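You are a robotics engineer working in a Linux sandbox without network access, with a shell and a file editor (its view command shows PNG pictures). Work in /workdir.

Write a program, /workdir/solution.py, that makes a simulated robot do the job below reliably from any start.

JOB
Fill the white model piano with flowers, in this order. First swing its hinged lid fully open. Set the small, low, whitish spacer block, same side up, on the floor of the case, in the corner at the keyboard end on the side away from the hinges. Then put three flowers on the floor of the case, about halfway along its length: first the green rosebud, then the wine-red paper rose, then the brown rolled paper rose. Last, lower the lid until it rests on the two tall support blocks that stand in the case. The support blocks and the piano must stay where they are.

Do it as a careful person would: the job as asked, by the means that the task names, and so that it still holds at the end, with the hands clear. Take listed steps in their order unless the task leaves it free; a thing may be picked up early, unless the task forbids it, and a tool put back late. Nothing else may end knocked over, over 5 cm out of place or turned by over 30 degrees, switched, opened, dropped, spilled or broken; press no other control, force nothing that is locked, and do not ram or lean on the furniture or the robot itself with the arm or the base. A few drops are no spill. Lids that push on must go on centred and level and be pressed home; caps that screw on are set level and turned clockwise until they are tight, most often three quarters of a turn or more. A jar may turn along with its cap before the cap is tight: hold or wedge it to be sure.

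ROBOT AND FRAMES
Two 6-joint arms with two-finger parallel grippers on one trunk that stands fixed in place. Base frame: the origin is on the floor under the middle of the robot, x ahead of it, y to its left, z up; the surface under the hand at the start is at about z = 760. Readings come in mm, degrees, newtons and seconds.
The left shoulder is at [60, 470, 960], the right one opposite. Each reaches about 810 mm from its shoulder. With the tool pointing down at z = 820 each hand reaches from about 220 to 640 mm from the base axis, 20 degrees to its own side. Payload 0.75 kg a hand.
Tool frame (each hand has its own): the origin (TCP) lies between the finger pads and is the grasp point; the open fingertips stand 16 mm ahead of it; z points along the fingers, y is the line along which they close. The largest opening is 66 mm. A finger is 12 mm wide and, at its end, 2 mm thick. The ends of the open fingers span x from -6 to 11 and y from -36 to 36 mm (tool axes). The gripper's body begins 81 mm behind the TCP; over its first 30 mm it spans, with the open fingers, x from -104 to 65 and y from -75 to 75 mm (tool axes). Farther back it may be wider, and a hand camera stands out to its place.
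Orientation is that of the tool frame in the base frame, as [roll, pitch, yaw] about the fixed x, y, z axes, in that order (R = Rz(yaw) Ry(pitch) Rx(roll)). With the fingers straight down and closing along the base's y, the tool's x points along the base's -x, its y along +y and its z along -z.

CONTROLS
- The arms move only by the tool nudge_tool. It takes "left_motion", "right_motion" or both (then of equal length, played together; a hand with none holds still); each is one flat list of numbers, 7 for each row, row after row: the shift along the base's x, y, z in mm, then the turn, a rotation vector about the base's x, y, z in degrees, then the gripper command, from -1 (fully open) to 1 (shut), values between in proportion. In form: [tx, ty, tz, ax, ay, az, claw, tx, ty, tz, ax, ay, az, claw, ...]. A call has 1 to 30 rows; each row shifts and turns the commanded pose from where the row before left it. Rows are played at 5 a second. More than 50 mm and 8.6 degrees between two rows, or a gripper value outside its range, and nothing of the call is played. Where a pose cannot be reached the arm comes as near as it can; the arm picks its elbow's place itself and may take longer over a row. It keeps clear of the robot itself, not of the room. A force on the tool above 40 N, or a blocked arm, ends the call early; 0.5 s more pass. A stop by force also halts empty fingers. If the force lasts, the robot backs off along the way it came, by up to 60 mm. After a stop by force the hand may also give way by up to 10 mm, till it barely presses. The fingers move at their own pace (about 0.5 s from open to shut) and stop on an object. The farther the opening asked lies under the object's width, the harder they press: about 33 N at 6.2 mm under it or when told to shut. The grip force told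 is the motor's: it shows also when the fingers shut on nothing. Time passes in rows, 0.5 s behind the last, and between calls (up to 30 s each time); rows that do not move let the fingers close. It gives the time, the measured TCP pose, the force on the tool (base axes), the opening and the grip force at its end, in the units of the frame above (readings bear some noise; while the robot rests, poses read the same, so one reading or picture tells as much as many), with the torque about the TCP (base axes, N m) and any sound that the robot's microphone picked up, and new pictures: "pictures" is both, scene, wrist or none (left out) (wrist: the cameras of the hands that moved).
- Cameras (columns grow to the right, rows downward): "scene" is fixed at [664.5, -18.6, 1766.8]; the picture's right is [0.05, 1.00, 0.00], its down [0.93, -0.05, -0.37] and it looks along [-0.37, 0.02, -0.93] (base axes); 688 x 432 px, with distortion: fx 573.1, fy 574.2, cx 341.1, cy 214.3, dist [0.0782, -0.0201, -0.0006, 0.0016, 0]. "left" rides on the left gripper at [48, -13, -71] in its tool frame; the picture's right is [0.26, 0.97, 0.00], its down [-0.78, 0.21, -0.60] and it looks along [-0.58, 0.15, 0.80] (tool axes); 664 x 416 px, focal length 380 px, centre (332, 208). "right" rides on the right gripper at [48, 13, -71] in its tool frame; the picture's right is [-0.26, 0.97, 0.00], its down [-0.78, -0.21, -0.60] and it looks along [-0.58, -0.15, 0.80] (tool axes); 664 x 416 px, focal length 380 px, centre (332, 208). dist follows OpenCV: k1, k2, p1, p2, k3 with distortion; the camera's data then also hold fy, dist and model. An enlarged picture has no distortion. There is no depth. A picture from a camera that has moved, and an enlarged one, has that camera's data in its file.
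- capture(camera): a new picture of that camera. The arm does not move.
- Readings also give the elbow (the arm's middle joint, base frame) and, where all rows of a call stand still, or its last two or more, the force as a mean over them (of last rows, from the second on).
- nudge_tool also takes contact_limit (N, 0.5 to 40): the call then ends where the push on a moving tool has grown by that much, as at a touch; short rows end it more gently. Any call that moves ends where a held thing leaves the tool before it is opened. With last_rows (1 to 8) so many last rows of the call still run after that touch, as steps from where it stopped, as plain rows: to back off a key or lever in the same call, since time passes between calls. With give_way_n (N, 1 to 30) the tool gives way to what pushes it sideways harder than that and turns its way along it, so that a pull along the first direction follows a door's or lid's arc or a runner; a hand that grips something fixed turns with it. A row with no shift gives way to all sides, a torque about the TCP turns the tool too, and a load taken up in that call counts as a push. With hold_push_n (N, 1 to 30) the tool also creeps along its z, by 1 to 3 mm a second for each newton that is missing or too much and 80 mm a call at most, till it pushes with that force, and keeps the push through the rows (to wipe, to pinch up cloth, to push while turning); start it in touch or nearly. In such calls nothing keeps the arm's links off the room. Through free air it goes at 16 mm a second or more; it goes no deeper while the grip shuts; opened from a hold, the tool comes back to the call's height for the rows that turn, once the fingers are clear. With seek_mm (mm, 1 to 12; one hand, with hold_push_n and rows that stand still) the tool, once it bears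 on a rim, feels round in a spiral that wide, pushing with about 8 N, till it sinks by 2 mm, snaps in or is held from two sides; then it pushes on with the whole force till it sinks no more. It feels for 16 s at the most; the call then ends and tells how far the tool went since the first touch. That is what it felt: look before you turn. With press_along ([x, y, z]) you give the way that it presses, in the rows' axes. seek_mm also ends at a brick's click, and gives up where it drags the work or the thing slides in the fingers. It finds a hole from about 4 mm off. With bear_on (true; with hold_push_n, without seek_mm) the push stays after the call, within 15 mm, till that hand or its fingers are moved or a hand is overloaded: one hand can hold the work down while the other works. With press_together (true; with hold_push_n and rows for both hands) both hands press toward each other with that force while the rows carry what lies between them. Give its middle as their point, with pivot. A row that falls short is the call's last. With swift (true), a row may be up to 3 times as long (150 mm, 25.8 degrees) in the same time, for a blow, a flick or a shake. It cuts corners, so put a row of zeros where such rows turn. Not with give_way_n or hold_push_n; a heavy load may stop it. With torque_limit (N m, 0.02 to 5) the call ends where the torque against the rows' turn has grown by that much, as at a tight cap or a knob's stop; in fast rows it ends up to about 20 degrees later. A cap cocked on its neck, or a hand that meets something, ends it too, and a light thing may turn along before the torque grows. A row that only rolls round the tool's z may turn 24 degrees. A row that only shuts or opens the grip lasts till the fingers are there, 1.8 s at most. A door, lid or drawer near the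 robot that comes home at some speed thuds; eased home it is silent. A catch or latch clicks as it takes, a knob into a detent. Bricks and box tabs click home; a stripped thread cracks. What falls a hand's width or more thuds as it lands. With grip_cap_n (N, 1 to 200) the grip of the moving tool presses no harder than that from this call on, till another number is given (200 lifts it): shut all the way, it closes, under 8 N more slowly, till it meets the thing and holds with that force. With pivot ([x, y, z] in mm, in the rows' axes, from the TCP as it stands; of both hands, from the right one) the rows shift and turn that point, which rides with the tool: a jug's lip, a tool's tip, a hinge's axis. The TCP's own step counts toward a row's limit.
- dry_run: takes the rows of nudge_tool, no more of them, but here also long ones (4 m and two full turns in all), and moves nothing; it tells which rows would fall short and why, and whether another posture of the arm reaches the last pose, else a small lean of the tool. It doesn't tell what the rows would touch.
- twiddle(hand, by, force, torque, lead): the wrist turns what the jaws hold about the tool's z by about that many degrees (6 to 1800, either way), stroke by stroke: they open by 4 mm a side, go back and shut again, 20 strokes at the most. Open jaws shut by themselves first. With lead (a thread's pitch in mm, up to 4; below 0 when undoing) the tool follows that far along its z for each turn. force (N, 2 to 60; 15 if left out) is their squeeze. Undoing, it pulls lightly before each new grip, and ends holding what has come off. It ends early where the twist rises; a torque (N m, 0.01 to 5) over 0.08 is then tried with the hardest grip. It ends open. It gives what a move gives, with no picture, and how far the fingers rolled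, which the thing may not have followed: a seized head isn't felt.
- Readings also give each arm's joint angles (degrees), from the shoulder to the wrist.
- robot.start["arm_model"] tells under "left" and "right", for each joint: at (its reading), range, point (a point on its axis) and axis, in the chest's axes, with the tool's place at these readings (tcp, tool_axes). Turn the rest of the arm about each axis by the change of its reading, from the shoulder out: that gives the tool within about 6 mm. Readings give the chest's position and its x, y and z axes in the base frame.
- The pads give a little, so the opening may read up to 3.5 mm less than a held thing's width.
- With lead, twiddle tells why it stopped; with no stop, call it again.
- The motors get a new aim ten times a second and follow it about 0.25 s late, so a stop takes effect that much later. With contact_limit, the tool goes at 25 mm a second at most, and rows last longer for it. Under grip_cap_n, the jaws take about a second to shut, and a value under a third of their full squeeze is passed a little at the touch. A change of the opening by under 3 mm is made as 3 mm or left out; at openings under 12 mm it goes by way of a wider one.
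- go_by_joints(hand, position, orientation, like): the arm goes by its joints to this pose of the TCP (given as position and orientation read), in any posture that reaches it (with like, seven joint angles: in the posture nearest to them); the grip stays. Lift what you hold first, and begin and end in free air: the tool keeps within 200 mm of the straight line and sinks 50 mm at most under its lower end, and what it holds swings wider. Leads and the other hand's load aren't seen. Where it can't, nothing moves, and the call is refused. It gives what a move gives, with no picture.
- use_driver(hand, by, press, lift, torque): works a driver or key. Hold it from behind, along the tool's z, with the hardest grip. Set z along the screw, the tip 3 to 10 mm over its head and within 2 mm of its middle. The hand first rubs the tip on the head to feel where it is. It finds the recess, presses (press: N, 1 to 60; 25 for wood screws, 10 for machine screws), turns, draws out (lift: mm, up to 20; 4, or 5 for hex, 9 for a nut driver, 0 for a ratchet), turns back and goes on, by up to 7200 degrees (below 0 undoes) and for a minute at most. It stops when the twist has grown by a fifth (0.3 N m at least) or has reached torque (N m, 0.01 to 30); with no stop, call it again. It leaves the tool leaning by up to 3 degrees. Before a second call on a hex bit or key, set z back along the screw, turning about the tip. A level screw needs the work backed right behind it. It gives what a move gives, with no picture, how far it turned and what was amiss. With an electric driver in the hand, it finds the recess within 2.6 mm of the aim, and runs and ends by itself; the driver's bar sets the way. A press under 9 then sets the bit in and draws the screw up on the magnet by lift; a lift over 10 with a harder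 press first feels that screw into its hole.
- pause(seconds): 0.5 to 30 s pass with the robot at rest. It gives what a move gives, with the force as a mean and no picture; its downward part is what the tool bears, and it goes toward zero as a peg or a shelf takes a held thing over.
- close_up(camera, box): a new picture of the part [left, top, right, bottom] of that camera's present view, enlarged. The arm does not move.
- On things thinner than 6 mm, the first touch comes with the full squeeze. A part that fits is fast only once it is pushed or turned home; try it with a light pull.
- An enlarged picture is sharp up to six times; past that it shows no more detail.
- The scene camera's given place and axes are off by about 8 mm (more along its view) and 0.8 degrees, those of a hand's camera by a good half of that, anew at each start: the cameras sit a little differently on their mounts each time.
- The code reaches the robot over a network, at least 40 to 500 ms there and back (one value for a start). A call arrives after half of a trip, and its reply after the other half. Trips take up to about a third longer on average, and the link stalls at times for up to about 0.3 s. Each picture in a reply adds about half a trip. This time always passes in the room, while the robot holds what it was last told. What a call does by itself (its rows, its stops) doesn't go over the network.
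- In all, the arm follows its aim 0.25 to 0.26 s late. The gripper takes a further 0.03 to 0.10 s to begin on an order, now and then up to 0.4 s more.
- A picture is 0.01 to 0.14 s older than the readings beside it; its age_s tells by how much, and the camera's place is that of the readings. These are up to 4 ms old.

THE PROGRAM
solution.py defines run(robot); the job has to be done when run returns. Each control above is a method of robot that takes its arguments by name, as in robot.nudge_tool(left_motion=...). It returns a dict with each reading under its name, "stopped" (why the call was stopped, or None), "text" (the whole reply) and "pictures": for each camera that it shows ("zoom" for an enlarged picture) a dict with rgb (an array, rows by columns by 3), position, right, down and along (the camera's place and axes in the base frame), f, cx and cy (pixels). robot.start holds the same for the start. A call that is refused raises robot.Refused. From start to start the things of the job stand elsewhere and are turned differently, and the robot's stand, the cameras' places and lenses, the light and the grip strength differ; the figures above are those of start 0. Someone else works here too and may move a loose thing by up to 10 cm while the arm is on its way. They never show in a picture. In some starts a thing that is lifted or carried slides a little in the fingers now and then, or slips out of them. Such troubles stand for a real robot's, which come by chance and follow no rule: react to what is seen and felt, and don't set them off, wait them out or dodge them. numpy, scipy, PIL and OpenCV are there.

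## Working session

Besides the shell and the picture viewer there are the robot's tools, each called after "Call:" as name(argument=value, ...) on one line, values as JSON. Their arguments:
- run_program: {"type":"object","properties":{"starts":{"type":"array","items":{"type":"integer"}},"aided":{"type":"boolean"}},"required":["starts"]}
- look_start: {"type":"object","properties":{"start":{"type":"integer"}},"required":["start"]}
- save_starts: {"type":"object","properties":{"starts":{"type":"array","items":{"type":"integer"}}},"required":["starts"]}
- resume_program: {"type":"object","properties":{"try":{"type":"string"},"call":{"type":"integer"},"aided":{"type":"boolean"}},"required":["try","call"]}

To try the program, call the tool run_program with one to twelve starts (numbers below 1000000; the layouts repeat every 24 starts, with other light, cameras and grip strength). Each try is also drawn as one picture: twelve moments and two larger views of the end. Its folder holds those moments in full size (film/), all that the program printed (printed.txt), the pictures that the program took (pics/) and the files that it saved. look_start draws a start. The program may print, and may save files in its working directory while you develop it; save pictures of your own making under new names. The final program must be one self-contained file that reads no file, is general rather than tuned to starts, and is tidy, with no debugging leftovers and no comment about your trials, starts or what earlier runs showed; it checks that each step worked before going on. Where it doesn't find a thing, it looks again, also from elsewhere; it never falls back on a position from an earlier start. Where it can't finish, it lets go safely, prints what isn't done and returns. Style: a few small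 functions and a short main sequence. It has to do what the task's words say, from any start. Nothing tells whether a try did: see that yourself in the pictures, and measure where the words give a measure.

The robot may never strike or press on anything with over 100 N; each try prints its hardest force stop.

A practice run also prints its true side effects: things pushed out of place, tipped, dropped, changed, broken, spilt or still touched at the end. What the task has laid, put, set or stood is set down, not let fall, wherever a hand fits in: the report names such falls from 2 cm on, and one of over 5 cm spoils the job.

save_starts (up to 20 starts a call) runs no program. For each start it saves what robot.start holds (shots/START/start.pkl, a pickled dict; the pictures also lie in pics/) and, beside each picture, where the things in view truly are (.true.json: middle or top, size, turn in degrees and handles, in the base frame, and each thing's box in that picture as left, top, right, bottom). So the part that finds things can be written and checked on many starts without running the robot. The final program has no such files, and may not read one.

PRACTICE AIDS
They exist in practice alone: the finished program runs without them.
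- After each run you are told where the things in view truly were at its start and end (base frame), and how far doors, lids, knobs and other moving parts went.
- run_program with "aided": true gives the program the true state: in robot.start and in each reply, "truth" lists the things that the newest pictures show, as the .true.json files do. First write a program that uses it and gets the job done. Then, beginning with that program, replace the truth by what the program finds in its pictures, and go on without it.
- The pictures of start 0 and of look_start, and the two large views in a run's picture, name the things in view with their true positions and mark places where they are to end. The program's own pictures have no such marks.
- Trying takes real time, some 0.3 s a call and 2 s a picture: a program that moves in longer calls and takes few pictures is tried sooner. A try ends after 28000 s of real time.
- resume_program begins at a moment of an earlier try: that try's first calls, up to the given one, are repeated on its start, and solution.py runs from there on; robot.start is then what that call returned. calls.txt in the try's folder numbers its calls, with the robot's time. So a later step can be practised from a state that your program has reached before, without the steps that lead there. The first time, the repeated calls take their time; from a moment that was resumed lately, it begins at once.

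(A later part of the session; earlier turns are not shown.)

Call:
run_program(starts=[37,62,100,101,102,103,104,105,106,107,108,111], aided=true)

```text
start 37: the program ran to its end; ended at 347 s after 148 calls; force stops 0; side effects: none; picture: runs/048_start37/film.png
truly, at the start (base frame, mm): piano lid middle [499.0, -68.0, 873.0], turned to 11.9 degrees (shut 12.0, open 96.0); low spacer block middle [434.0, -204.0, 768.0], turned -72.0 degrees; piano case front corner top [415.0, -68.0, 835.0], turned -135.0 degrees; green rosebud middle [330.0, -89.0, 773.0], turned 175.0 degrees; piano case top [513.0, -57.0, 835.0], turned -135.0 degrees; wine-red paper rose middle [380.0, -134.0, 774.0], turned 150.0 degrees; rolled paper rose middle [484.0, 109.0, 768.0], turned -99.0 degrees; tall support block middle [530.0, -124.0, 853.0], turned -135.0 degrees; model piano middle [488.0, -78.0, 808.0], turned -135.0 degrees
truly, at the end (base frame, mm): piano lid middle [499.0, -68.0, 873.0], turned to 11.9 degrees (shut 12.0, open 96.0); green rosebud middle [502.0, -39.0, 848.0], turned 178.0 degrees; piano case top [513.0, -57.0, 835.0], turned -135.0 degrees; rolled paper rose middle [483.0, -72.0, 843.0], turned 61.0 degrees; sanding block middle [530.0, -361.0, 775.0], turned -45.0 degrees; piece of cream muslin middle [449.0, -721.0, 860.0], its own corners [[473.0, -599.0, 861.0], [329.0, -734.0, 861.0], [422.0, -838.0, 861.0], [566.0, -703.0, 861.0]], 100% lying open; tall support block middle [530.0, -124.0, 853.0], turned -135.0 degrees; sponge middle [647.0, -484.0, 776.0]
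truly, parts that move: piano lid turns from 12 (shut) to 96 (open) degrees: 11.9 at the start, 11.9 to 96 on the way, 11.9 at the end

start 62: the program ran to its end; ended at 459 s after 185 calls; force stops 0; side effects: none; picture: runs/048_start62/film.png
truly, at the start (base frame, mm): piano lid middle [499.0, -68.0, 873.0], turned to 11.9 degrees (shut 12.0, open 96.0); low spacer block middle [465.0, -206.0, 768.0], turned -31.0 degrees; piano case front corner top [415.0, -68.0, 835.0], turned -135.0 degrees; green rosebud middle [368.0, -124.0, 773.0], turned -21.0 degrees; piano case top [513.0, -57.0, 835.0], turned -135.0 degrees; wine-red paper rose middle [398.0, -182.0, 774.0], turned 32.0 degrees; rolled paper rose middle [549.0, 114.0, 768.0], turned 155.0 degrees; tall support block middle [445.0, -38.0, 853.0], turned -135.0 degrees; tall support block middle [530.0, -124.0, 853.0], turned -135.0 degrees; model piano middle [488.0, -78.0, 808.0], turned -135.0 degrees; sanding block middle [530.0, -361.0, 775.0], turned -45.0 degrees
truly, at the end (base frame, mm): piano lid middle [499.0, -68.0, 873.0], turned to 11.9 degrees (shut 12.0, open 96.0); piano case top [513.0, -57.0, 835.0], turned -135.0 degrees; rolled paper rose middle [482.0, -69.0, 842.0], turned 167.0 degrees; sanding block middle [530.0, -361.0, 775.0], turned -45.0 degrees; piece of cream muslin middle [449.0, -721.0, 860.0], its own corners [[473.0, -599.0, 861.0], [329.0, -734.0, 861.0], [422.0, -838.0, 861.0], [566.0, -703.0, 861.0]], 100% lying open; sponge middle [647.0, -484.0, 776.0]
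truly, parts that move: piano lid turns from 12 (shut) to 96 (open) degrees: 11.9 at the start, 11.9 to 96 on the way, 11.9 at the end
Trouble: the left arm was stopped: stopped in row 13 (left hand): the held thing left the tool; the commanded pose is now the measured one
Trouble: the left arm was stopped: stopped in row 7 (left hand): the held thing left the tool; the commanded pose is now the measured one

start 100: the program ran to its end; ended at 562 s after 276 calls; force stops 0; side effects: wine-red paper rose was let fall 3 cm into its place; picture: runs/048_start100/film.png
truly, at the start (base frame, mm): piano lid middle [499.0, -68.0, 873.0], turned to 11.9 degrees (shut 12.0, open 96.0); low spacer block middle [452.0, -214.0, 768.0], turned -113.0 degrees; green rosebud middle [337.0, -132.0, 773.0], turned 62.0 degrees; piano case top [513.0, -57.0, 835.0], turned -135.0 degrees; wine-red paper rose middle [417.0, -167.0, 774.0], turned 135.0 degrees; rolled paper rose middle [591.0, 191.0, 768.0], turned -53.0 degrees; tall support block middle [530.0, -124.0, 853.0], turned -135.0 degrees; model piano middle [488.0, -78.0, 808.0], turned -135.0 degrees; sanding block middle [530.0, -361.0, 775.0], turned -45.0 degrees
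truly, at the end (base frame, mm): piano lid middle [499.0, -68.0, 873.0], turned to 11.9 degrees (shut 12.0, open 96.0); piano case top [513.0, -57.0, 835.0], turned -135.0 degrees; rolled paper rose middle [487.0, -74.0, 843.0], turned -48.0 degrees; piece of cream muslin middle [449.0, -721.0, 860.0], its own corners [[473.0, -599.0, 861.0], [329.0, -734.0, 861.0], [422.0, -838.0, 861.0], [566.0, -703.0, 861.0]], 100% lying open; sanding block middle [530.0, -361.0, 775.0], turned -45.0 degrees
truly, parts that move: piano lid turns from 12 (shut) to 96 (open) degrees: 11.9 at the start, 11.9 to 96 on the way, 11.9 at the end
Trouble: the wine-red paper rose is not in the right hand
Trouble: the wine-red paper rose is not in the right hand
Trouble: the wine-red paper rose is not where it was
Trouble: the wine-red paper rose is not in the right hand
Trouble: the wine-red paper rose is not in the right hand

start 101: the program ran to its end; ended at 380 s after 175 calls; force stops 0; side effects: none; picture: runs/048_start101/film.png
truly, at the start (base frame, mm): piano lid middle [534.0, -33.0, 873.0], turned to 11.9 degrees (shut 12.0, open 96.0); low spacer block middle [485.0, -165.0, 768.0], turned 101.0 degrees; piano case front corner top [450.0, -32.0, 835.0], turned -135.0 degrees; green rosebud middle [368.0, -47.0, 773.0], turned 15.0 degrees; piano case top [549.0, -22.0, 835.0], turned -135.0 degrees; wine-red paper rose middle [441.0, -124.0, 774.0], turned 103.0 degrees; rolled paper rose middle [578.0, 168.0, 768.0], turned 41.0 degrees; tall support block middle [480.0, -3.0, 853.0], turned -135.0 degrees; tall support block middle [566.0, -88.0, 853.0], turned -135.0 degrees; model piano middle [523.0, -42.0, 808.0], turned -135.0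 degrees
truly, at the end (base frame, mm): piano lid middle [534.0, -33.0, 873.0], turned to 11.9 degrees (shut 12.0, open 96.0); green rosebud middle [536.0, 0.0, 848.0], turned 86.0 degrees; piano case top [549.0, -22.0, 835.0], turned -135.0 degrees; rolled paper rose middle [519.0, -35.0, 843.0], turned 158.0 degrees; piece of cream muslin middle [484.0, -686.0, 860.0], its own corners [[508.0, -564.0, 861.0], [364.0, -699.0, 861.0], [457.0, -802.0, 861.0], [601.0, -668.0, 861.0]], 100% lying open; sanding block middle [566.0, -325.0, 775.0], turned -45.0 degrees
truly, parts that move: piano lid turns from 12 (shut) to 96 (open) degrees: 11.9 at the start, 11.9 to 96 on the way, 11.9 at the end

start 102: the program ran to its end; ended at 346 s after 157 calls; force stops 0; side effects: none; picture: runs/048_start102/film.png
truly, at the start (base frame, mm): piano lid middle [499.0, -68.0, 873.0], turned to 11.9 degrees (shut 12.0, open 96.0); low spacer block middle [451.0, -214.0, 768.0], turned -98.0 degrees; green rosebud middle [308.0, -98.0, 773.0], turned 13.0 degrees; piano case top [513.0, -57.0, 835.0], turned -135.0 degrees; wine-red paper rose middle [393.0, -181.0, 774.0], turned -1.0 degrees; rolled paper rose middle [410.0, 82.0, 768.0], turned 98.0 degrees; tall support block middle [445.0, -38.0, 853.0], turned -135.0 degrees; tall support block middle [530.0, -124.0, 853.0], turned -135.0 degrees; model piano middle [488.0, -78.0, 808.0], turned -135.0 degrees; sanding block middle [530.0, -361.0, 775.0], turned -45.0 degrees
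truly, at the end (base frame, mm): piano lid middle [499.0, -68.0, 873.0], turned to 11.9 degrees (shut 12.0, open 96.0); piano case top [513.0, -57.0, 835.0], turned -135.0 degrees; rolled paper rose middle [482.0, -67.0, 843.0], turned 127.0 degrees; piece of cream muslin middle [449.0, -721.0, 860.0], its own corners [[473.0, -599.0, 861.0], [329.0, -734.0, 861.0], [422.0, -838.0, 861.0], [566.0, -703.0, 861.0]], 100% lying open; sanding block middle [530.0, -361.0, 775.0], turned -45.0 degrees; sponge middle [647.0, -484.0, 776.0]
truly, parts that move: piano lid turns from 12 (shut) to 96 (open) degrees: 11.9 at the start, 11.9 to 96 on the way, 11.9 at the end

start 103: the program ran to its end; ended at 374 s after 174 calls; force stops 0; side effects: none; picture: runs/048_start103/film.png
truly, at the start (base frame, mm): piano lid middle [499.0, -68.0, 873.0], turned to 11.9 degrees (shut 12.0, open 96.0); low spacer block middle [412.0, -200.0, 768.0], turned 109.0 degrees; green rosebud middle [289.0, -69.0, 773.0], turned -156.0 degrees; piano case top [513.0, -57.0, 835.0], turned -135.0 degrees; wine-red paper rose middle [368.0, -162.0, 774.0], turned 10.0 degrees; rolled paper rose middle [524.0, 97.0, 768.0], turned 65.0 degrees; tall support block middle [445.0, -38.0, 853.0], turned -135.0 degrees; model piano middle [488.0, -78.0, 808.0], turned -135.0 degrees; tall support block middle [530.0, -124.0, 853.0], turned -135.0 degrees
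truly, at the end (base frame, mm): piano lid middle [499.0, -68.0, 873.0], turned to 11.9 degrees (shut 12.0, open 96.0); green rosebud middle [500.0, -34.0, 848.0], turned -155.0 degrees; piano case top [513.0, -57.0, 835.0], turned -135.0 degrees; rolled paper rose middle [488.0, -71.0, 843.0], turned -162.0 degrees; piece of cream muslin middle [449.0, -721.0, 860.0], its own corners [[473.0, -599.0, 861.0], [329.0, -734.0, 861.0], [422.0, -837.0, 861.0], [566.0, -703.0, 861.0]], 100% lying open; sanding block middle [530.0, -361.0, 775.0], turned -45.0 degrees; sponge middle [647.0, -484.0, 776.0]
truly, parts that move: piano lid turns from 12 (shut) to 96 (open) degrees: 11.9 at the start, 11.9 to 96 on the way, 11.9 at the end

start 104: the program ran to its end; ended at 439 s after 224 calls; force stops 0; side effects: none; picture: runs/048_start104/film.png
truly, at the start (base frame, mm): piano lid middle [499.0, -68.0, 873.0], turned to 11.9 degrees (shut 12.0, open 96.0); low spacer block middle [424.0, -210.0, 768.0], turned -27.0 degrees; piano case front corner top [415.0, -68.0, 835.0], turned -135.0 degrees; green rosebud middle [319.0, -76.0, 773.0], turned 101.0 degrees; piano case top [513.0, -57.0, 835.0], turned -135.0 degrees; wine-red paper rose middle [380.0, -134.0, 774.0], turned 143.0 degrees; rolled paper rose middle [570.0, 167.0, 768.0], turned -153.0 degrees; tall support block middle [530.0, -124.0, 853.0], turned -135.0 degrees; model piano middle [488.0, -78.0, 808.0], turned -135.0 degrees; sanding block middle [530.0, -361.0, 775.0], turned -45.0 degrees
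truly, at the end (base frame, mm): piano lid middle [499.0, -68.0, 873.0], turned to 11.9 degrees (shut 12.0, open 96.0); green rosebud middle [495.0, -37.0, 848.0], turned 85.0 degrees; piano case top [513.0, -57.0, 835.0], turned -135.0 degrees; rolled paper rose middle [484.0, -74.0, 843.0], turned -9.0 degrees; piece of cream muslin middle [449.0, -721.0, 860.0], its own corners [[473.0, -599.0, 861.0], [329.0, -734.0, 861.0], [422.0, -838.0, 861.0], [566.0, -703.0, 861.0]], 100% lying open; sanding block middle [530.0, -361.0, 775.0], turned -45.0 degrees; tall support block middle [530.0, -124.0, 853.0], turned -135.0 degrees; sponge middle [647.0, -484.0, 776.0]
truly, parts that move: piano lid turns from 12 (shut) to 96 (open) degrees: 11.9 at the start, 11.9 to 96 on the way, 11.9 at the end
Trouble: the wine-red paper rose is not in the right hand

start 105: the program ran to its end; ended at 388 s after 171 calls; force stops 0; side effects: none; picture: runs/048_start105/film.png
truly, at the start (base frame, mm): piano lid middle [499.0, -68.0, 873.0], turned to 11.9 degrees (shut 12.0, open 96.0); low spacer block middle [447.0, -194.0, 768.0], turned -173.0 degrees; green rosebud middle [330.0, -97.0, 773.0], turned -113.0 degrees; piano case top [513.0, -57.0, 835.0], turned -135.0 degrees; wine-red paper rose middle [374.0, -156.0, 774.0], turned 115.0 degrees; rolled paper rose middle [624.0, 184.0, 768.0], turned -47.0 degrees; tall support block middle [530.0, -124.0, 853.0], turned -135.0 degrees; model piano middle [488.0, -78.0, 808.0], turned -135.0 degrees
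truly, at the end (base frame, mm): piano lid middle [499.0, -68.0, 873.0], turned to 11.9 degrees (shut 12.0, open 96.0); piano case top [513.0, -57.0, 835.0], turned -135.0 degrees; rolled paper rose middle [489.0, -70.0, 843.0], turned 19.0 degrees; sanding block middle [530.0, -361.0, 775.0], turned -45.0 degrees; piece of cream muslin middle [449.0, -721.0, 860.0], its own corners [[473.0, -599.0, 861.0], [329.0, -734.0, 861.0], [422.0, -837.0, 861.0], [566.0, -703.0, 861.0]], 100% lying open; sponge middle [647.0, -484.0, 776.0]
truly, parts that move: piano lid turns from 12 (shut) to 96 (open) degrees: 11.9 at the start, 11.9 to 96 on the way, 11.9 at the end

start 106: the program ran to its end; ended at 345 s after 161 calls; force stops 0; side effects: none; picture: runs/048_start106/film.png
truly, at the start (base frame, mm): piano lid middle [499.0, -68.0, 873.0], turned to 11.9 degrees (shut 12.0, open 96.0); low spacer block middle [445.0, -198.0, 768.0], turned -105.0 degrees; green rosebud middle [289.0, -70.0, 773.0], turned -79.0 degrees; piano case top [513.0, -57.0, 835.0], turned -135.0 degrees; wine-red paper rose middle [368.0, -141.0, 774.0], turned -21.0 degrees; rolled paper rose middle [549.0, 187.0, 768.0], turned 19.0 degrees; tall support block middle [530.0, -124.0, 853.0], turned -135.0 degrees; model piano middle [488.0, -78.0, 808.0], turned -135.0 degrees
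truly, at the end (base frame, mm): piano lid middle [499.0, -68.0, 873.0], turned to 11.9 degrees (shut 12.0, open 96.0); green rosebud middle [497.0, -40.0, 848.0], turned -143.0 degrees; piano case top [513.0, -57.0, 835.0], turned -135.0 degrees; rolled paper rose middle [486.0, -74.0, 843.0], turned -28.0 degrees; sanding block middle [530.0, -361.0, 775.0], turned -45.0 degrees; piece of cream muslin middle [449.0, -721.0, 860.0], its own corners [[473.0, -599.0, 861.0], [329.0, -734.0, 861.0], [422.0, -838.0, 861.0], [566.0, -703.0, 861.0]], 100% lying open; sponge middle [647.0, -484.0, 776.0]
truly, parts that move: piano lid turns from 12 (shut) to 96 (open) degrees: 11.9 at the start, 11.9 to 96 on the way, 11.9 at the end

start 107: the program ran to its end; ended at 361 s after 158 calls; force stops 0; side effects: none; picture: runs/048_start107/film.png
truly, at the start (base frame, mm): piano lid middle [499.0, -68.0, 873.0], turned to 11.9 degrees (shut 12.0, open 96.0); low spacer block middle [450.0, -194.0, 768.0], turned -173.0 degrees; piano case front corner top [415.0, -68.0, 835.0], turned -135.0 degrees; green rosebud middle [302.0, -59.0, 773.0], turned 165.0 degrees; piano case top [513.0, -57.0, 835.0], turned -135.0 degrees; wine-red paper rose middle [366.0, -166.0, 774.0], turned -114.0 degrees; rolled paper rose middle [516.0, 143.0, 768.0], turned -20.0 degrees; tall support block middle [445.0, -38.0, 853.0], turned -135.0 degrees; model piano middle [488.0, -78.0, 808.0], turned -135.0 degrees; tall support block middle [530.0, -124.0, 853.0], turned -135.0 degrees
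truly, at the end (base frame, mm): piano lid middle [499.0, -68.0, 873.0], turned to 11.9 degrees (shut 12.0, open 96.0); green rosebud middle [504.0, -40.0, 848.0], turned -56.0 degrees; piano case top [513.0, -57.0, 835.0], turned -135.0 degrees; rolled paper rose middle [487.0, -74.0, 843.0], turned 143.0 degrees; sanding block middle [530.0, -361.0, 775.0], turned -45.0 degrees; piece of cream muslin middle [449.0, -721.0, 860.0], its own corners [[473.0, -599.0, 861.0], [329.0, -734.0, 861.0], [422.0, -838.0, 861.0], [566.0, -703.0, 861.0]], 100% lying open; tall support block middle [530.0, -124.0, 853.0], turned -135.0 degrees; sponge middle [647.0, -484.0, 776.0]
truly, parts that move: piano lid turns from 12 (shut) to 96 (open) degrees: 11.9 at the start, 11.9 to 96 on the way, 11.9 at the end

start 108: the program ran to its end; ended at 391 s after 178 calls; force stops 0; side effects: none; picture: runs/048_start108/film.png
truly, at the start (base frame, mm): piano lid middle [499.0, -68.0, 873.0], turned to 11.9 degrees (shut 12.0, open 96.0); low spacer block middle [373.0, -131.0, 768.0], turned -86.0 degrees; piano case front corner top [415.0, -68.0, 835.0], turned -135.0 degrees; green rosebud middle [313.0, -61.0, 773.0], turned -33.0 degrees; piano case top [513.0, -57.0, 835.0], turned -135.0 degrees; wine-red paper rose middle [404.0, -191.0, 774.0], turned -153.0 degrees; rolled paper rose middle [580.0, 34.0, 768.0], turned 156.0 degrees; tall support block middle [445.0, -38.0, 853.0], turned -135.0 degrees; tall support block middle [530.0, -124.0, 853.0], turned -135.0 degrees; model piano middle [488.0, -78.0, 808.0], turned -135.0 degrees; sanding block middle [530.0, -361.0, 775.0], turned -45.0 degrees
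truly, at the end (base frame, mm): piano lid middle [497.0, -68.0, 873.0], turned to 12.0 degrees (shut 12.0, open 96.0); piano case front corner top [412.0, -66.0, 835.0], turned -136.0 degrees; green rosebud middle [498.0, -40.0, 848.0], turned 122.0 degrees; piano case top [511.0, -57.0, 835.0], turned -136.0 degrees; rolled paper rose middle [488.0, -74.0, 843.0], turned -140.0 degrees; piece of cream muslin middle [449.0, -721.0, 860.0], its own corners [[473.0, -599.0, 861.0], [329.0, -734.0, 861.0], [422.0, -838.0, 861.0], [566.0, -703.0, 861.0]], 100% lying open; sanding block middle [530.0, -361.0, 775.0], turned -45.0 degrees; sponge middle [647.0, -484.0, 776.0]
truly, parts that move: piano lid turns from 12 (shut) to 96 (open) degrees: 11.9 at the start, 11.9 to 96 on the way, 12 at the end
Trouble: the spacer block is not where it was

start 111: the program ran to its end; ended at 407 s after 187 calls; force stops 0; side effects: none; picture: runs/048_start111/film.png
truly, at the start (base frame, mm): piano lid middle [499.0, -68.0, 873.0], turned to 11.9 degrees (shut 12.0, open 96.0); low spacer block middle [409.0, -147.0, 768.0], turned -61.0 degrees; piano case front corner top [415.0, -68.0, 835.0], turned -135.0 degrees; green rosebud middle [303.0, -29.0, 773.0], turned -125.0 degrees; piano case top [513.0, -57.0, 835.0], turned -135.0 degrees; wine-red paper rose middle [324.0, -89.0, 774.0], turned 157.0 degrees; rolled paper rose middle [489.0, 101.0, 768.0], turned 82.0 degrees; tall support block middle [445.0, -38.0, 853.0], turned -135.0 degrees; tall support block middle [530.0, -124.0, 853.0], turned -135.0 degrees; model piano middle [488.0, -78.0, 808.0], turned -135.0 degrees; sanding block middle [530.0, -361.0, 775.0], turned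 -45.0 degrees
truly, at the end (base frame, mm): piano lid middle [499.0, -68.0, 873.0], turned to 11.9 degrees (shut 12.0, open 96.0); piano case top [513.0, -57.0, 835.0], turned -135.0 degrees; rolled paper rose middle [489.0, -74.0, 843.0], turned 172.0 degrees; piece of cream muslin middle [449.0, -721.0, 860.0], its own corners [[473.0, -599.0, 861.0], [329.0, -734.0, 861.0], [422.0, -838.0, 861.0], [566.0, -703.0, 861.0]], 100% lying open; sanding block middle [530.0, -361.0, 775.0], turned -45.0 degrees; sponge middle [647.0, -484.0, 776.0]
truly, parts that move: piano lid turns from 12 (shut) to 96 (open) degrees: 11.9 at the start, 11.9 to 96 on the way, 11.9 at the end
Trouble: the rolled paper rose is not where it was
```

```bash
cd /workdir; cp -r src dev/src_048; wc -l src/*; cat src/60_job.py
```

```text
  375 src/10_base.py
   73 src/20_room.py
  123 src/25_sight.py
  247 src/30_arm.py
  160 src/40_plan.py
  333 src/60_job.py
 1311 total
# ---------------------------------------------------------------- the job

# What a hand holds: its kind, the hand's lean, how far off the planned grasp it closed, and where it may go.
Load = namedtuple("Load", "kind lean offset feet")


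class Job:
    """The robot with what it knows of the piano, the lid and the things."""

    def __init__(self, robot):
        self.robot, self.scene = robot, None
        self.main, self.helper = self.arms = Arm(robot, "right"), Arm(robot, "left")
        self.lid, self.things, self.views = LID_SHUT, {}, []
        self.lid_in_hand = self.troubled = False

    # ------------------------------------------------------------ moving

    def obstacles(self, but=()):
        return np.vstack([piano_points(self.lid), self.scene.base_place + STAND @ self.scene.base_axes.T,
                          *[thing_points(thing) for thing in self.things.values() if thing.kind not in but]])

    def travel(self, arm, pose):
        goal = arm.solve(*pose)
        if goal is None:
            raise Trouble(f"the {arm.side} arm cannot reach its goal")
        self.views = []
        arm.follow(plan_route(arm, self.obstacles([arm.load.kind] if arm.load else ()), goal))

    def park(self, but=None):
        for arm in self.arms:
            if arm is not but and np.abs(arm.joints - arm.rest).max() > 0.1:
                self.travel(arm, arm.pose(arm.rest))

    def viewpoint(self, arm, spot, distance, twist=0):
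        """A free pose from which the hand's camera shows the spot, or None."""
        yaw, points = np.degrees(np.arctan2(*(arm.shoulder - spot)[1::-1])) + twist, self.obstacles()
        for lean in (0, 15, 30, 45):
            pose = drawn_back((spot, hand_axes(yaw, lean)), distance)
            if arm.reaches(pose) and arm.clearance(points, arm.solve(*pose), WIDEST) > 25:
                return pose
        return None

    def use(self, arm):
        """Make way for this arm. The first time, look at the table from several poses,
        to learn the arm's errors and its camera's place."""
        self.park(but=arm)
        if arm.calibrated:
            return
        views, spot = [arm.first_view()], np.array((165, 30, 0) if arm is self.main else (-200, -100, 0))
        arm.learn(views[0], arm.first_joints)
        for distance, twist in ((200, 0), (160, -45), (130, 40), (230, 70), (220, -70), (110, 0)):
            pose = self.viewpoint(arm, spot, distance, twist)
            if pose:
                self.travel(arm, pose)
                views.append(arm.look())
            if len(arm.sightings) >= 3 and arm.find_mount(views):
                arm.calibrated = True
                return
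        raise Trouble(f"the {arm.side} hand does not find its own pose")

    # ------------------------------------------------------------ looking

    def survey(self):
        for arm in self.arms:
            arm.follow(swing(arm.joints, arm.rest))
        self.scene = Scene(self.robot)
        for arm in self.arms:
            arm.enter(self.scene)
        self.scene.level([arm.first_view() for arm in self.arms])
        self.helper, self.main = sorted(self.arms, key=lambda arm: arm.shoulder[0])
        self.views = list(self.scene.tiles)
        for kind in KINDS:
            self.look_for(kind, self.spots())

    def spots(self):
        """Feet so close together that a look round each covers the table and the open case."""
        table = at_height(np.mgrid[-390:271:60, -210:211:60].reshape(2, -1).T, 0)
        case = at_height(np.mgrid[-45:76:60, -60:121:60].reshape(2, -1).T, FLOOR)
        return [*table[self.scene.top.holds(table * 0.85)], *(case if self.lid > 60 else ())]

    def match(self, view, kind, foot):
        """What is most like the thing near this foot: (likeness, Thing)."""
        def visible(points):
            over_ground = foot[2] > 0 or self.scene.top.holds(view.locate(view.project(points), 0))
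            return in_sight(view, points, self.lid) & over_ground

        return (find_block if kind is SPACER else find_flower)(view, kind, foot, 32, visible)

    def scene_view(self, foot):
        """A close-up, taken since the arms last moved, with as much round the foot as the camera sees."""
        around = foot + at_height(45 * square_grid(1), 0)
        around = around[self.scene.whole.shows(around)]
        for view in self.views:
            if view.shows(around).all():
                return view
        self.views.append(self.scene.look_at(foot))
        return self.views[-1]

    def look_for(self, kind, feet, least=0.55):
        """Look for a thing round these feet with the scene camera, and note where it is."""
        likeness, thing = max((self.match(self.scene_view(foot), kind, foot) for foot in feet),
                              key=lambda pair: pair[0])
        if likeness > least:
            self.things[kind] = thing
        return likeness > least

    def look_by_hand(self, kind):
        """Look for a thing with the hands' cameras, first where the scene camera cannot see."""
        last = self.things[kind].foot if kind in self.things else np.zeros(3)

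        def effort(spot):
            hidden = 1 - in_sight(self.scene.whole, spot + at_height(20 * square_grid(1), 0), self.lid).mean()
            return np.linalg.norm(spot - last) - 200 * (0.2 < hidden)

        looked = []
        for spot in sorted(self.spots(), key=effort):
            arm = self.main if spot[0] > -60 or spot[2] else self.helper
            if all(np.linalg.norm(spot - other) > 70 for other in looked) and len(looked) < 12:
                pose = self.viewpoint(arm, spot, 130) or self.viewpoint(arm, spot, 200)
                if pose:
                    self.use(arm)
                    arm.opening = WIDEST
                    self.travel(arm, pose)
                    looked.append(spot)
                    view = arm.look()
                    likeness, thing = max((self.match(view, kind, foot) for foot in self.spots()
                                           if np.linalg.norm(foot - spot) < 140), key=lambda pair: pair[0])
                    if likeness > 0.6:
                        self.things[kind] = thing
                        return True
        return False

    def find(self, kind):
        """Look where the things are now; for this one everywhere, if it is not where it was."""
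        self.park()
        there = [thing.kind for thing in list(self.things.values()) if self.look_for(thing.kind, [thing.foot], 0.4)]
        if not (kind in there or self.look_for(kind, self.spots()) or self.look_by_hand(kind)):
            raise Trouble(f"the {kind.name} was not found")
        return self.things[kind]

    # ------------------------------------------------------------ carrying

    def close_in(self, arm, kind, feet):
        """Bring the open hand before the thing and look at it from there. Returns the grasp."""
        for _ in range(3):
            thing = self.things[kind]
            grasp = plan_grasp(arm, self.obstacles([kind]), thing, feet)
            if not grasp:
                raise Trouble(f"the {arm.side} hand has no room to take the {kind.name}")
            arm.opening = grasp.opening
            self.travel(arm, drawn_back(grasp.pose, HOVER))
            view = arm.look()
            likeness, seen = self.match(view, kind, thing.foot)
            if likeness < 0.35:
                break
            shift = seen.foot - thing.foot
            twist = (seen.yaw - thing.yaw + 45) % 90 - 45 if kind is SPACER else 0
            if np.linalg.norm(shift) < 8 and abs(twist) < 8:
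                ray = unit(thing.foot - view.place)
                foot = thing.foot + at_height(shift - ray * (shift @ ray), 0)
                return grasp._replace(pose=holding(kind, foot, grasp.yaw + twist, grasp.lean))
            self.things[kind] = seen
        raise Trouble(f"the {kind.name} is not where it was")

    def take(self, arm, kind, feet):
        grasp = self.close_in(arm, kind, feet)
        arm.grasps.append((kind, grasp.lean))
        arm.settle(drawn_back(grasp.pose, 28), 2.5)
        arm.slide(drawn_back(grasp.pose, 1), step=6)
        arm.settle(grasp.pose, 1.3)
        offset = (arm.pose()[0] - grasp.pose[0]) @ grasp.pose[1] * (1, 0, 1)
        arm.load = Load(kind, grasp.lean, offset, feet)
        if kind.squeeze:
            arm.grip(*[0] * 10, grip_cap_n=kind.squeeze)
        else:
            arm.pinch(breadth(kind, grasp.yaw - self.things[kind].yaw))
        arm.slide(raised(grasp.pose, RISE if grasp.foot[2] else 25), step=6)
        arm.check_load()

    def set_down(self, arm, feet):
        kind, lean, offset, _ = arm.load
        points = self.obstacles([kind])
        release = best_release(arm, points, kind, feet, lean, arm.width + kind.parting)
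        if not release or release.room < -4:
            raise Trouble(f"there is no room to set the {kind.name} down")
        above = raised(release.pose, RISE if release.foot[2] else 20)
        for stop in [*way_round(arm, points, above), above]:
            self.travel(arm, stop)
            arm.look()
            arm.check_load()
        pose = release.pose[0] + above[1] @ offset + UP, above[1]
        arm.settle((at_height(pose[0], above[0][2]), pose[1]), 2)
        arm.slide(raised(pose, 6), step=6)
        arm.settle(raised(pose, 6), 1.5)
        arm.slide(pose, step=3)
        self.release(arm, Thing(kind, release.foot, release.yaw))

    def release(self, arm, thing):
        self.things[thing.kind] = thing
        arm.let_go()
        arm.slide(raised(arm.pose(), HOVER), step=7)

    def bare_feet(self, near, but):
        """Free places on the table, the nearest first."""
        feet, points = at_height(np.mgrid[-300:260:10, -200:150:5].reshape(2, -1).T, 0), self.obstacles([but])
        feet = feet[(self.scene.top.bare_round(feet) > 24) & ~inside(CASE, feet)]
        for foot in sorted(feet, key=lambda foot: np.linalg.norm(foot - near)):
            apart = [np.linalg.norm(thing.foot - foot) for thing in self.things.values() if thing.kind is not but]
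            if room_beside(points, foot) > 29 and min(apart, default=99) > 55:
                yield foot

    def at_hand(self, thing):
        """Whether the scene camera will show the thing, and the main hand have room for it."""
        points = np.vstack([self.obstacles(KINDS[:KINDS.index(thing.kind) + 1]), piano_points(LID_OPEN)])
        grasps = [best_grasp(self.main, points, thing, lean, 20) for lean in (25, -25)]
        return (any(grasp and grasp.room > 1.5 * AMPLE for grasp in grasps)
                and in_sight(self.scene.whole, thing.foot + at_height(12 * square_grid(1), 8), LID_SHUT).all())

    def bring_near(self, kind):
        """Set a thing down anew on the table, where the main hand can take it well."""
        thing, points = self.things[kind], self.obstacles([kind])
        for arm in (self.helper, self.main) if behind(thing.foot) else (self.main, self.helper):
            self.use(arm)
            feet = (foot for foot in self.bare_feet(thing.foot, kind) if foot[0] > 0
                    and np.linalg.norm(foot - arm.shoulder) < 730 and self.at_hand(thing._replace(foot=foot)))
            for foot in islice(feet, 0, 200, 2):
                if plan_grasp(arm, points, thing, [foot], room=5):
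                    self.take(arm, kind, [foot])
                    self.set_down(arm, [foot])
                    return
        raise Trouble(f"no hand reaches the {kind.name}")

    def gather(self):
        """While the lid is still down and out of the way, fetch what lies behind the piano."""
        for kind in KINDS:
            if behind(self.find(kind).foot):
                self.bring_near(kind)

    def put(self, kind):
        thing, feet = self.find(kind), goal_feet(kind)
        if in_place(thing):
            return
        if not plan_grasp(self.main, self.obstacles([kind]), thing, feet):
            self.bring_near(kind)
            self.find(kind)
        self.use(self.main)
        self.take(self.main, kind, feet)
        self.set_down(self.main, feet)
        if not in_place(self.find(kind)):
            raise Trouble(f"the {kind.name} is not in its place")

    def review(self):
        for kind in KINDS:
            self.put(kind)

    # ------------------------------------------------------------ the lid

    def see_lid(self):
        self.park()
        angle = lid_angle_in(self.scene.look_at((-20, 0, RIM + 40), 0.8))
        self.lid = LID_OPEN if angle > LID_OPEN - 2.5 else LID_SHUT if angle < LID_SHUT + 10 else angle
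        return self.lid

    def swing_lid(self, goal):
        if self.see_lid() == goal:
            return
        arm = self.helper
        self.use(arm)
        pose = round_lid(self.lid, 7)
        arm.grip(LID_JAWS, grip_cap_n=200)
        self.travel(arm, drawn_back(pose, HOVER))
        arm.settle(drawn_back(pose, 35), 2)
        arm.slide(pose, step=7)
        self.guide_lid(self.lid, goal)
        if self.see_lid() != goal:
            raise Trouble(f"the lid stands at {self.lid:.0f} degrees, not at {goal:.0f}")

    def guide_lid(self, start, goal):
        """With the lid between the fingers, ease it to the goal and leave it there."""
        arm, end = self.helper, min(goal, LID_OPEN - 2)
        self.lid_in_hand = True
        arm.slide(*[round_lid(end + (start - end) * rest ** 1.5) for rest in np.linspace(1, 0, 52)])
        self.lid = goal
        arm.slide(round_lid(goal, 7), step=1.5)
        arm.slide(drawn_back(round_lid(goal, 7), HOVER), step=6)
        self.lid_in_hand = False

    # ------------------------------------------------------------ troubles

    def free_hand(self, arm):
        """After a trouble: set down what is held or lean the lid open, and draw the hand back."""
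        place, axes = arm.pose()
        if arm.load and arm.holds():
            feet = arm.load.feet or list(islice(self.bare_feet(at_height(place, 0), arm.load.kind), 0, 200, 20))
            arm.load = arm.load._replace(feet=None)
            self.set_down(arm, feet)
        elif arm.load:
            self.release(arm, Thing(arm.load.kind, at_height(place, FLOOR if inside(CASE, place) else 0), 0))
        elif self.lid_in_hand and arm is self.helper:
            self.guide_lid(best((-np.linalg.norm(round_lid(angle)[0] - place), angle)
                                for angle in np.arange(LID_SHUT, LID_OPEN)), LID_OPEN)
        elif place[2] < 150:
            arm.slide(drawn_back((place, axes), 30))

    def attempt(self, step, tries=8):
        """Do a step, and again with freed hands after each trouble. Returns whether it worked."""
        for _ in range(tries):
            try:
                for arm in self.arms if self.troubled and self.scene else ():
                    self.free_hand(arm)
                self.troubled = False
                step()
                return True
            except (Trouble, self.robot.Refused) as trouble:
                print("Trouble:", trouble)
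                self.troubled = True
        return False


def run(robot):
    job = Job(robot)
    steps = [("find the piano", job.survey),
             ("bring the things within reach", job.gather),
             ("open the lid", partial(job.swing_lid, LID_OPEN)),
             *[(f"set the {kind.name} in the case", partial(job.put, kind)) for kind in KINDS],
             ("see that all lie in their places", job.review),
             ("lower the lid", partial(job.swing_lid, LID_SHUT))]
    while steps and job.attempt(steps[0][1]):
        steps.pop(0)
    if job.scene:
        job.attempt(job.park, 4)
    if steps:
        print("Not done:", "; ".join(name for name, _ in steps))
```

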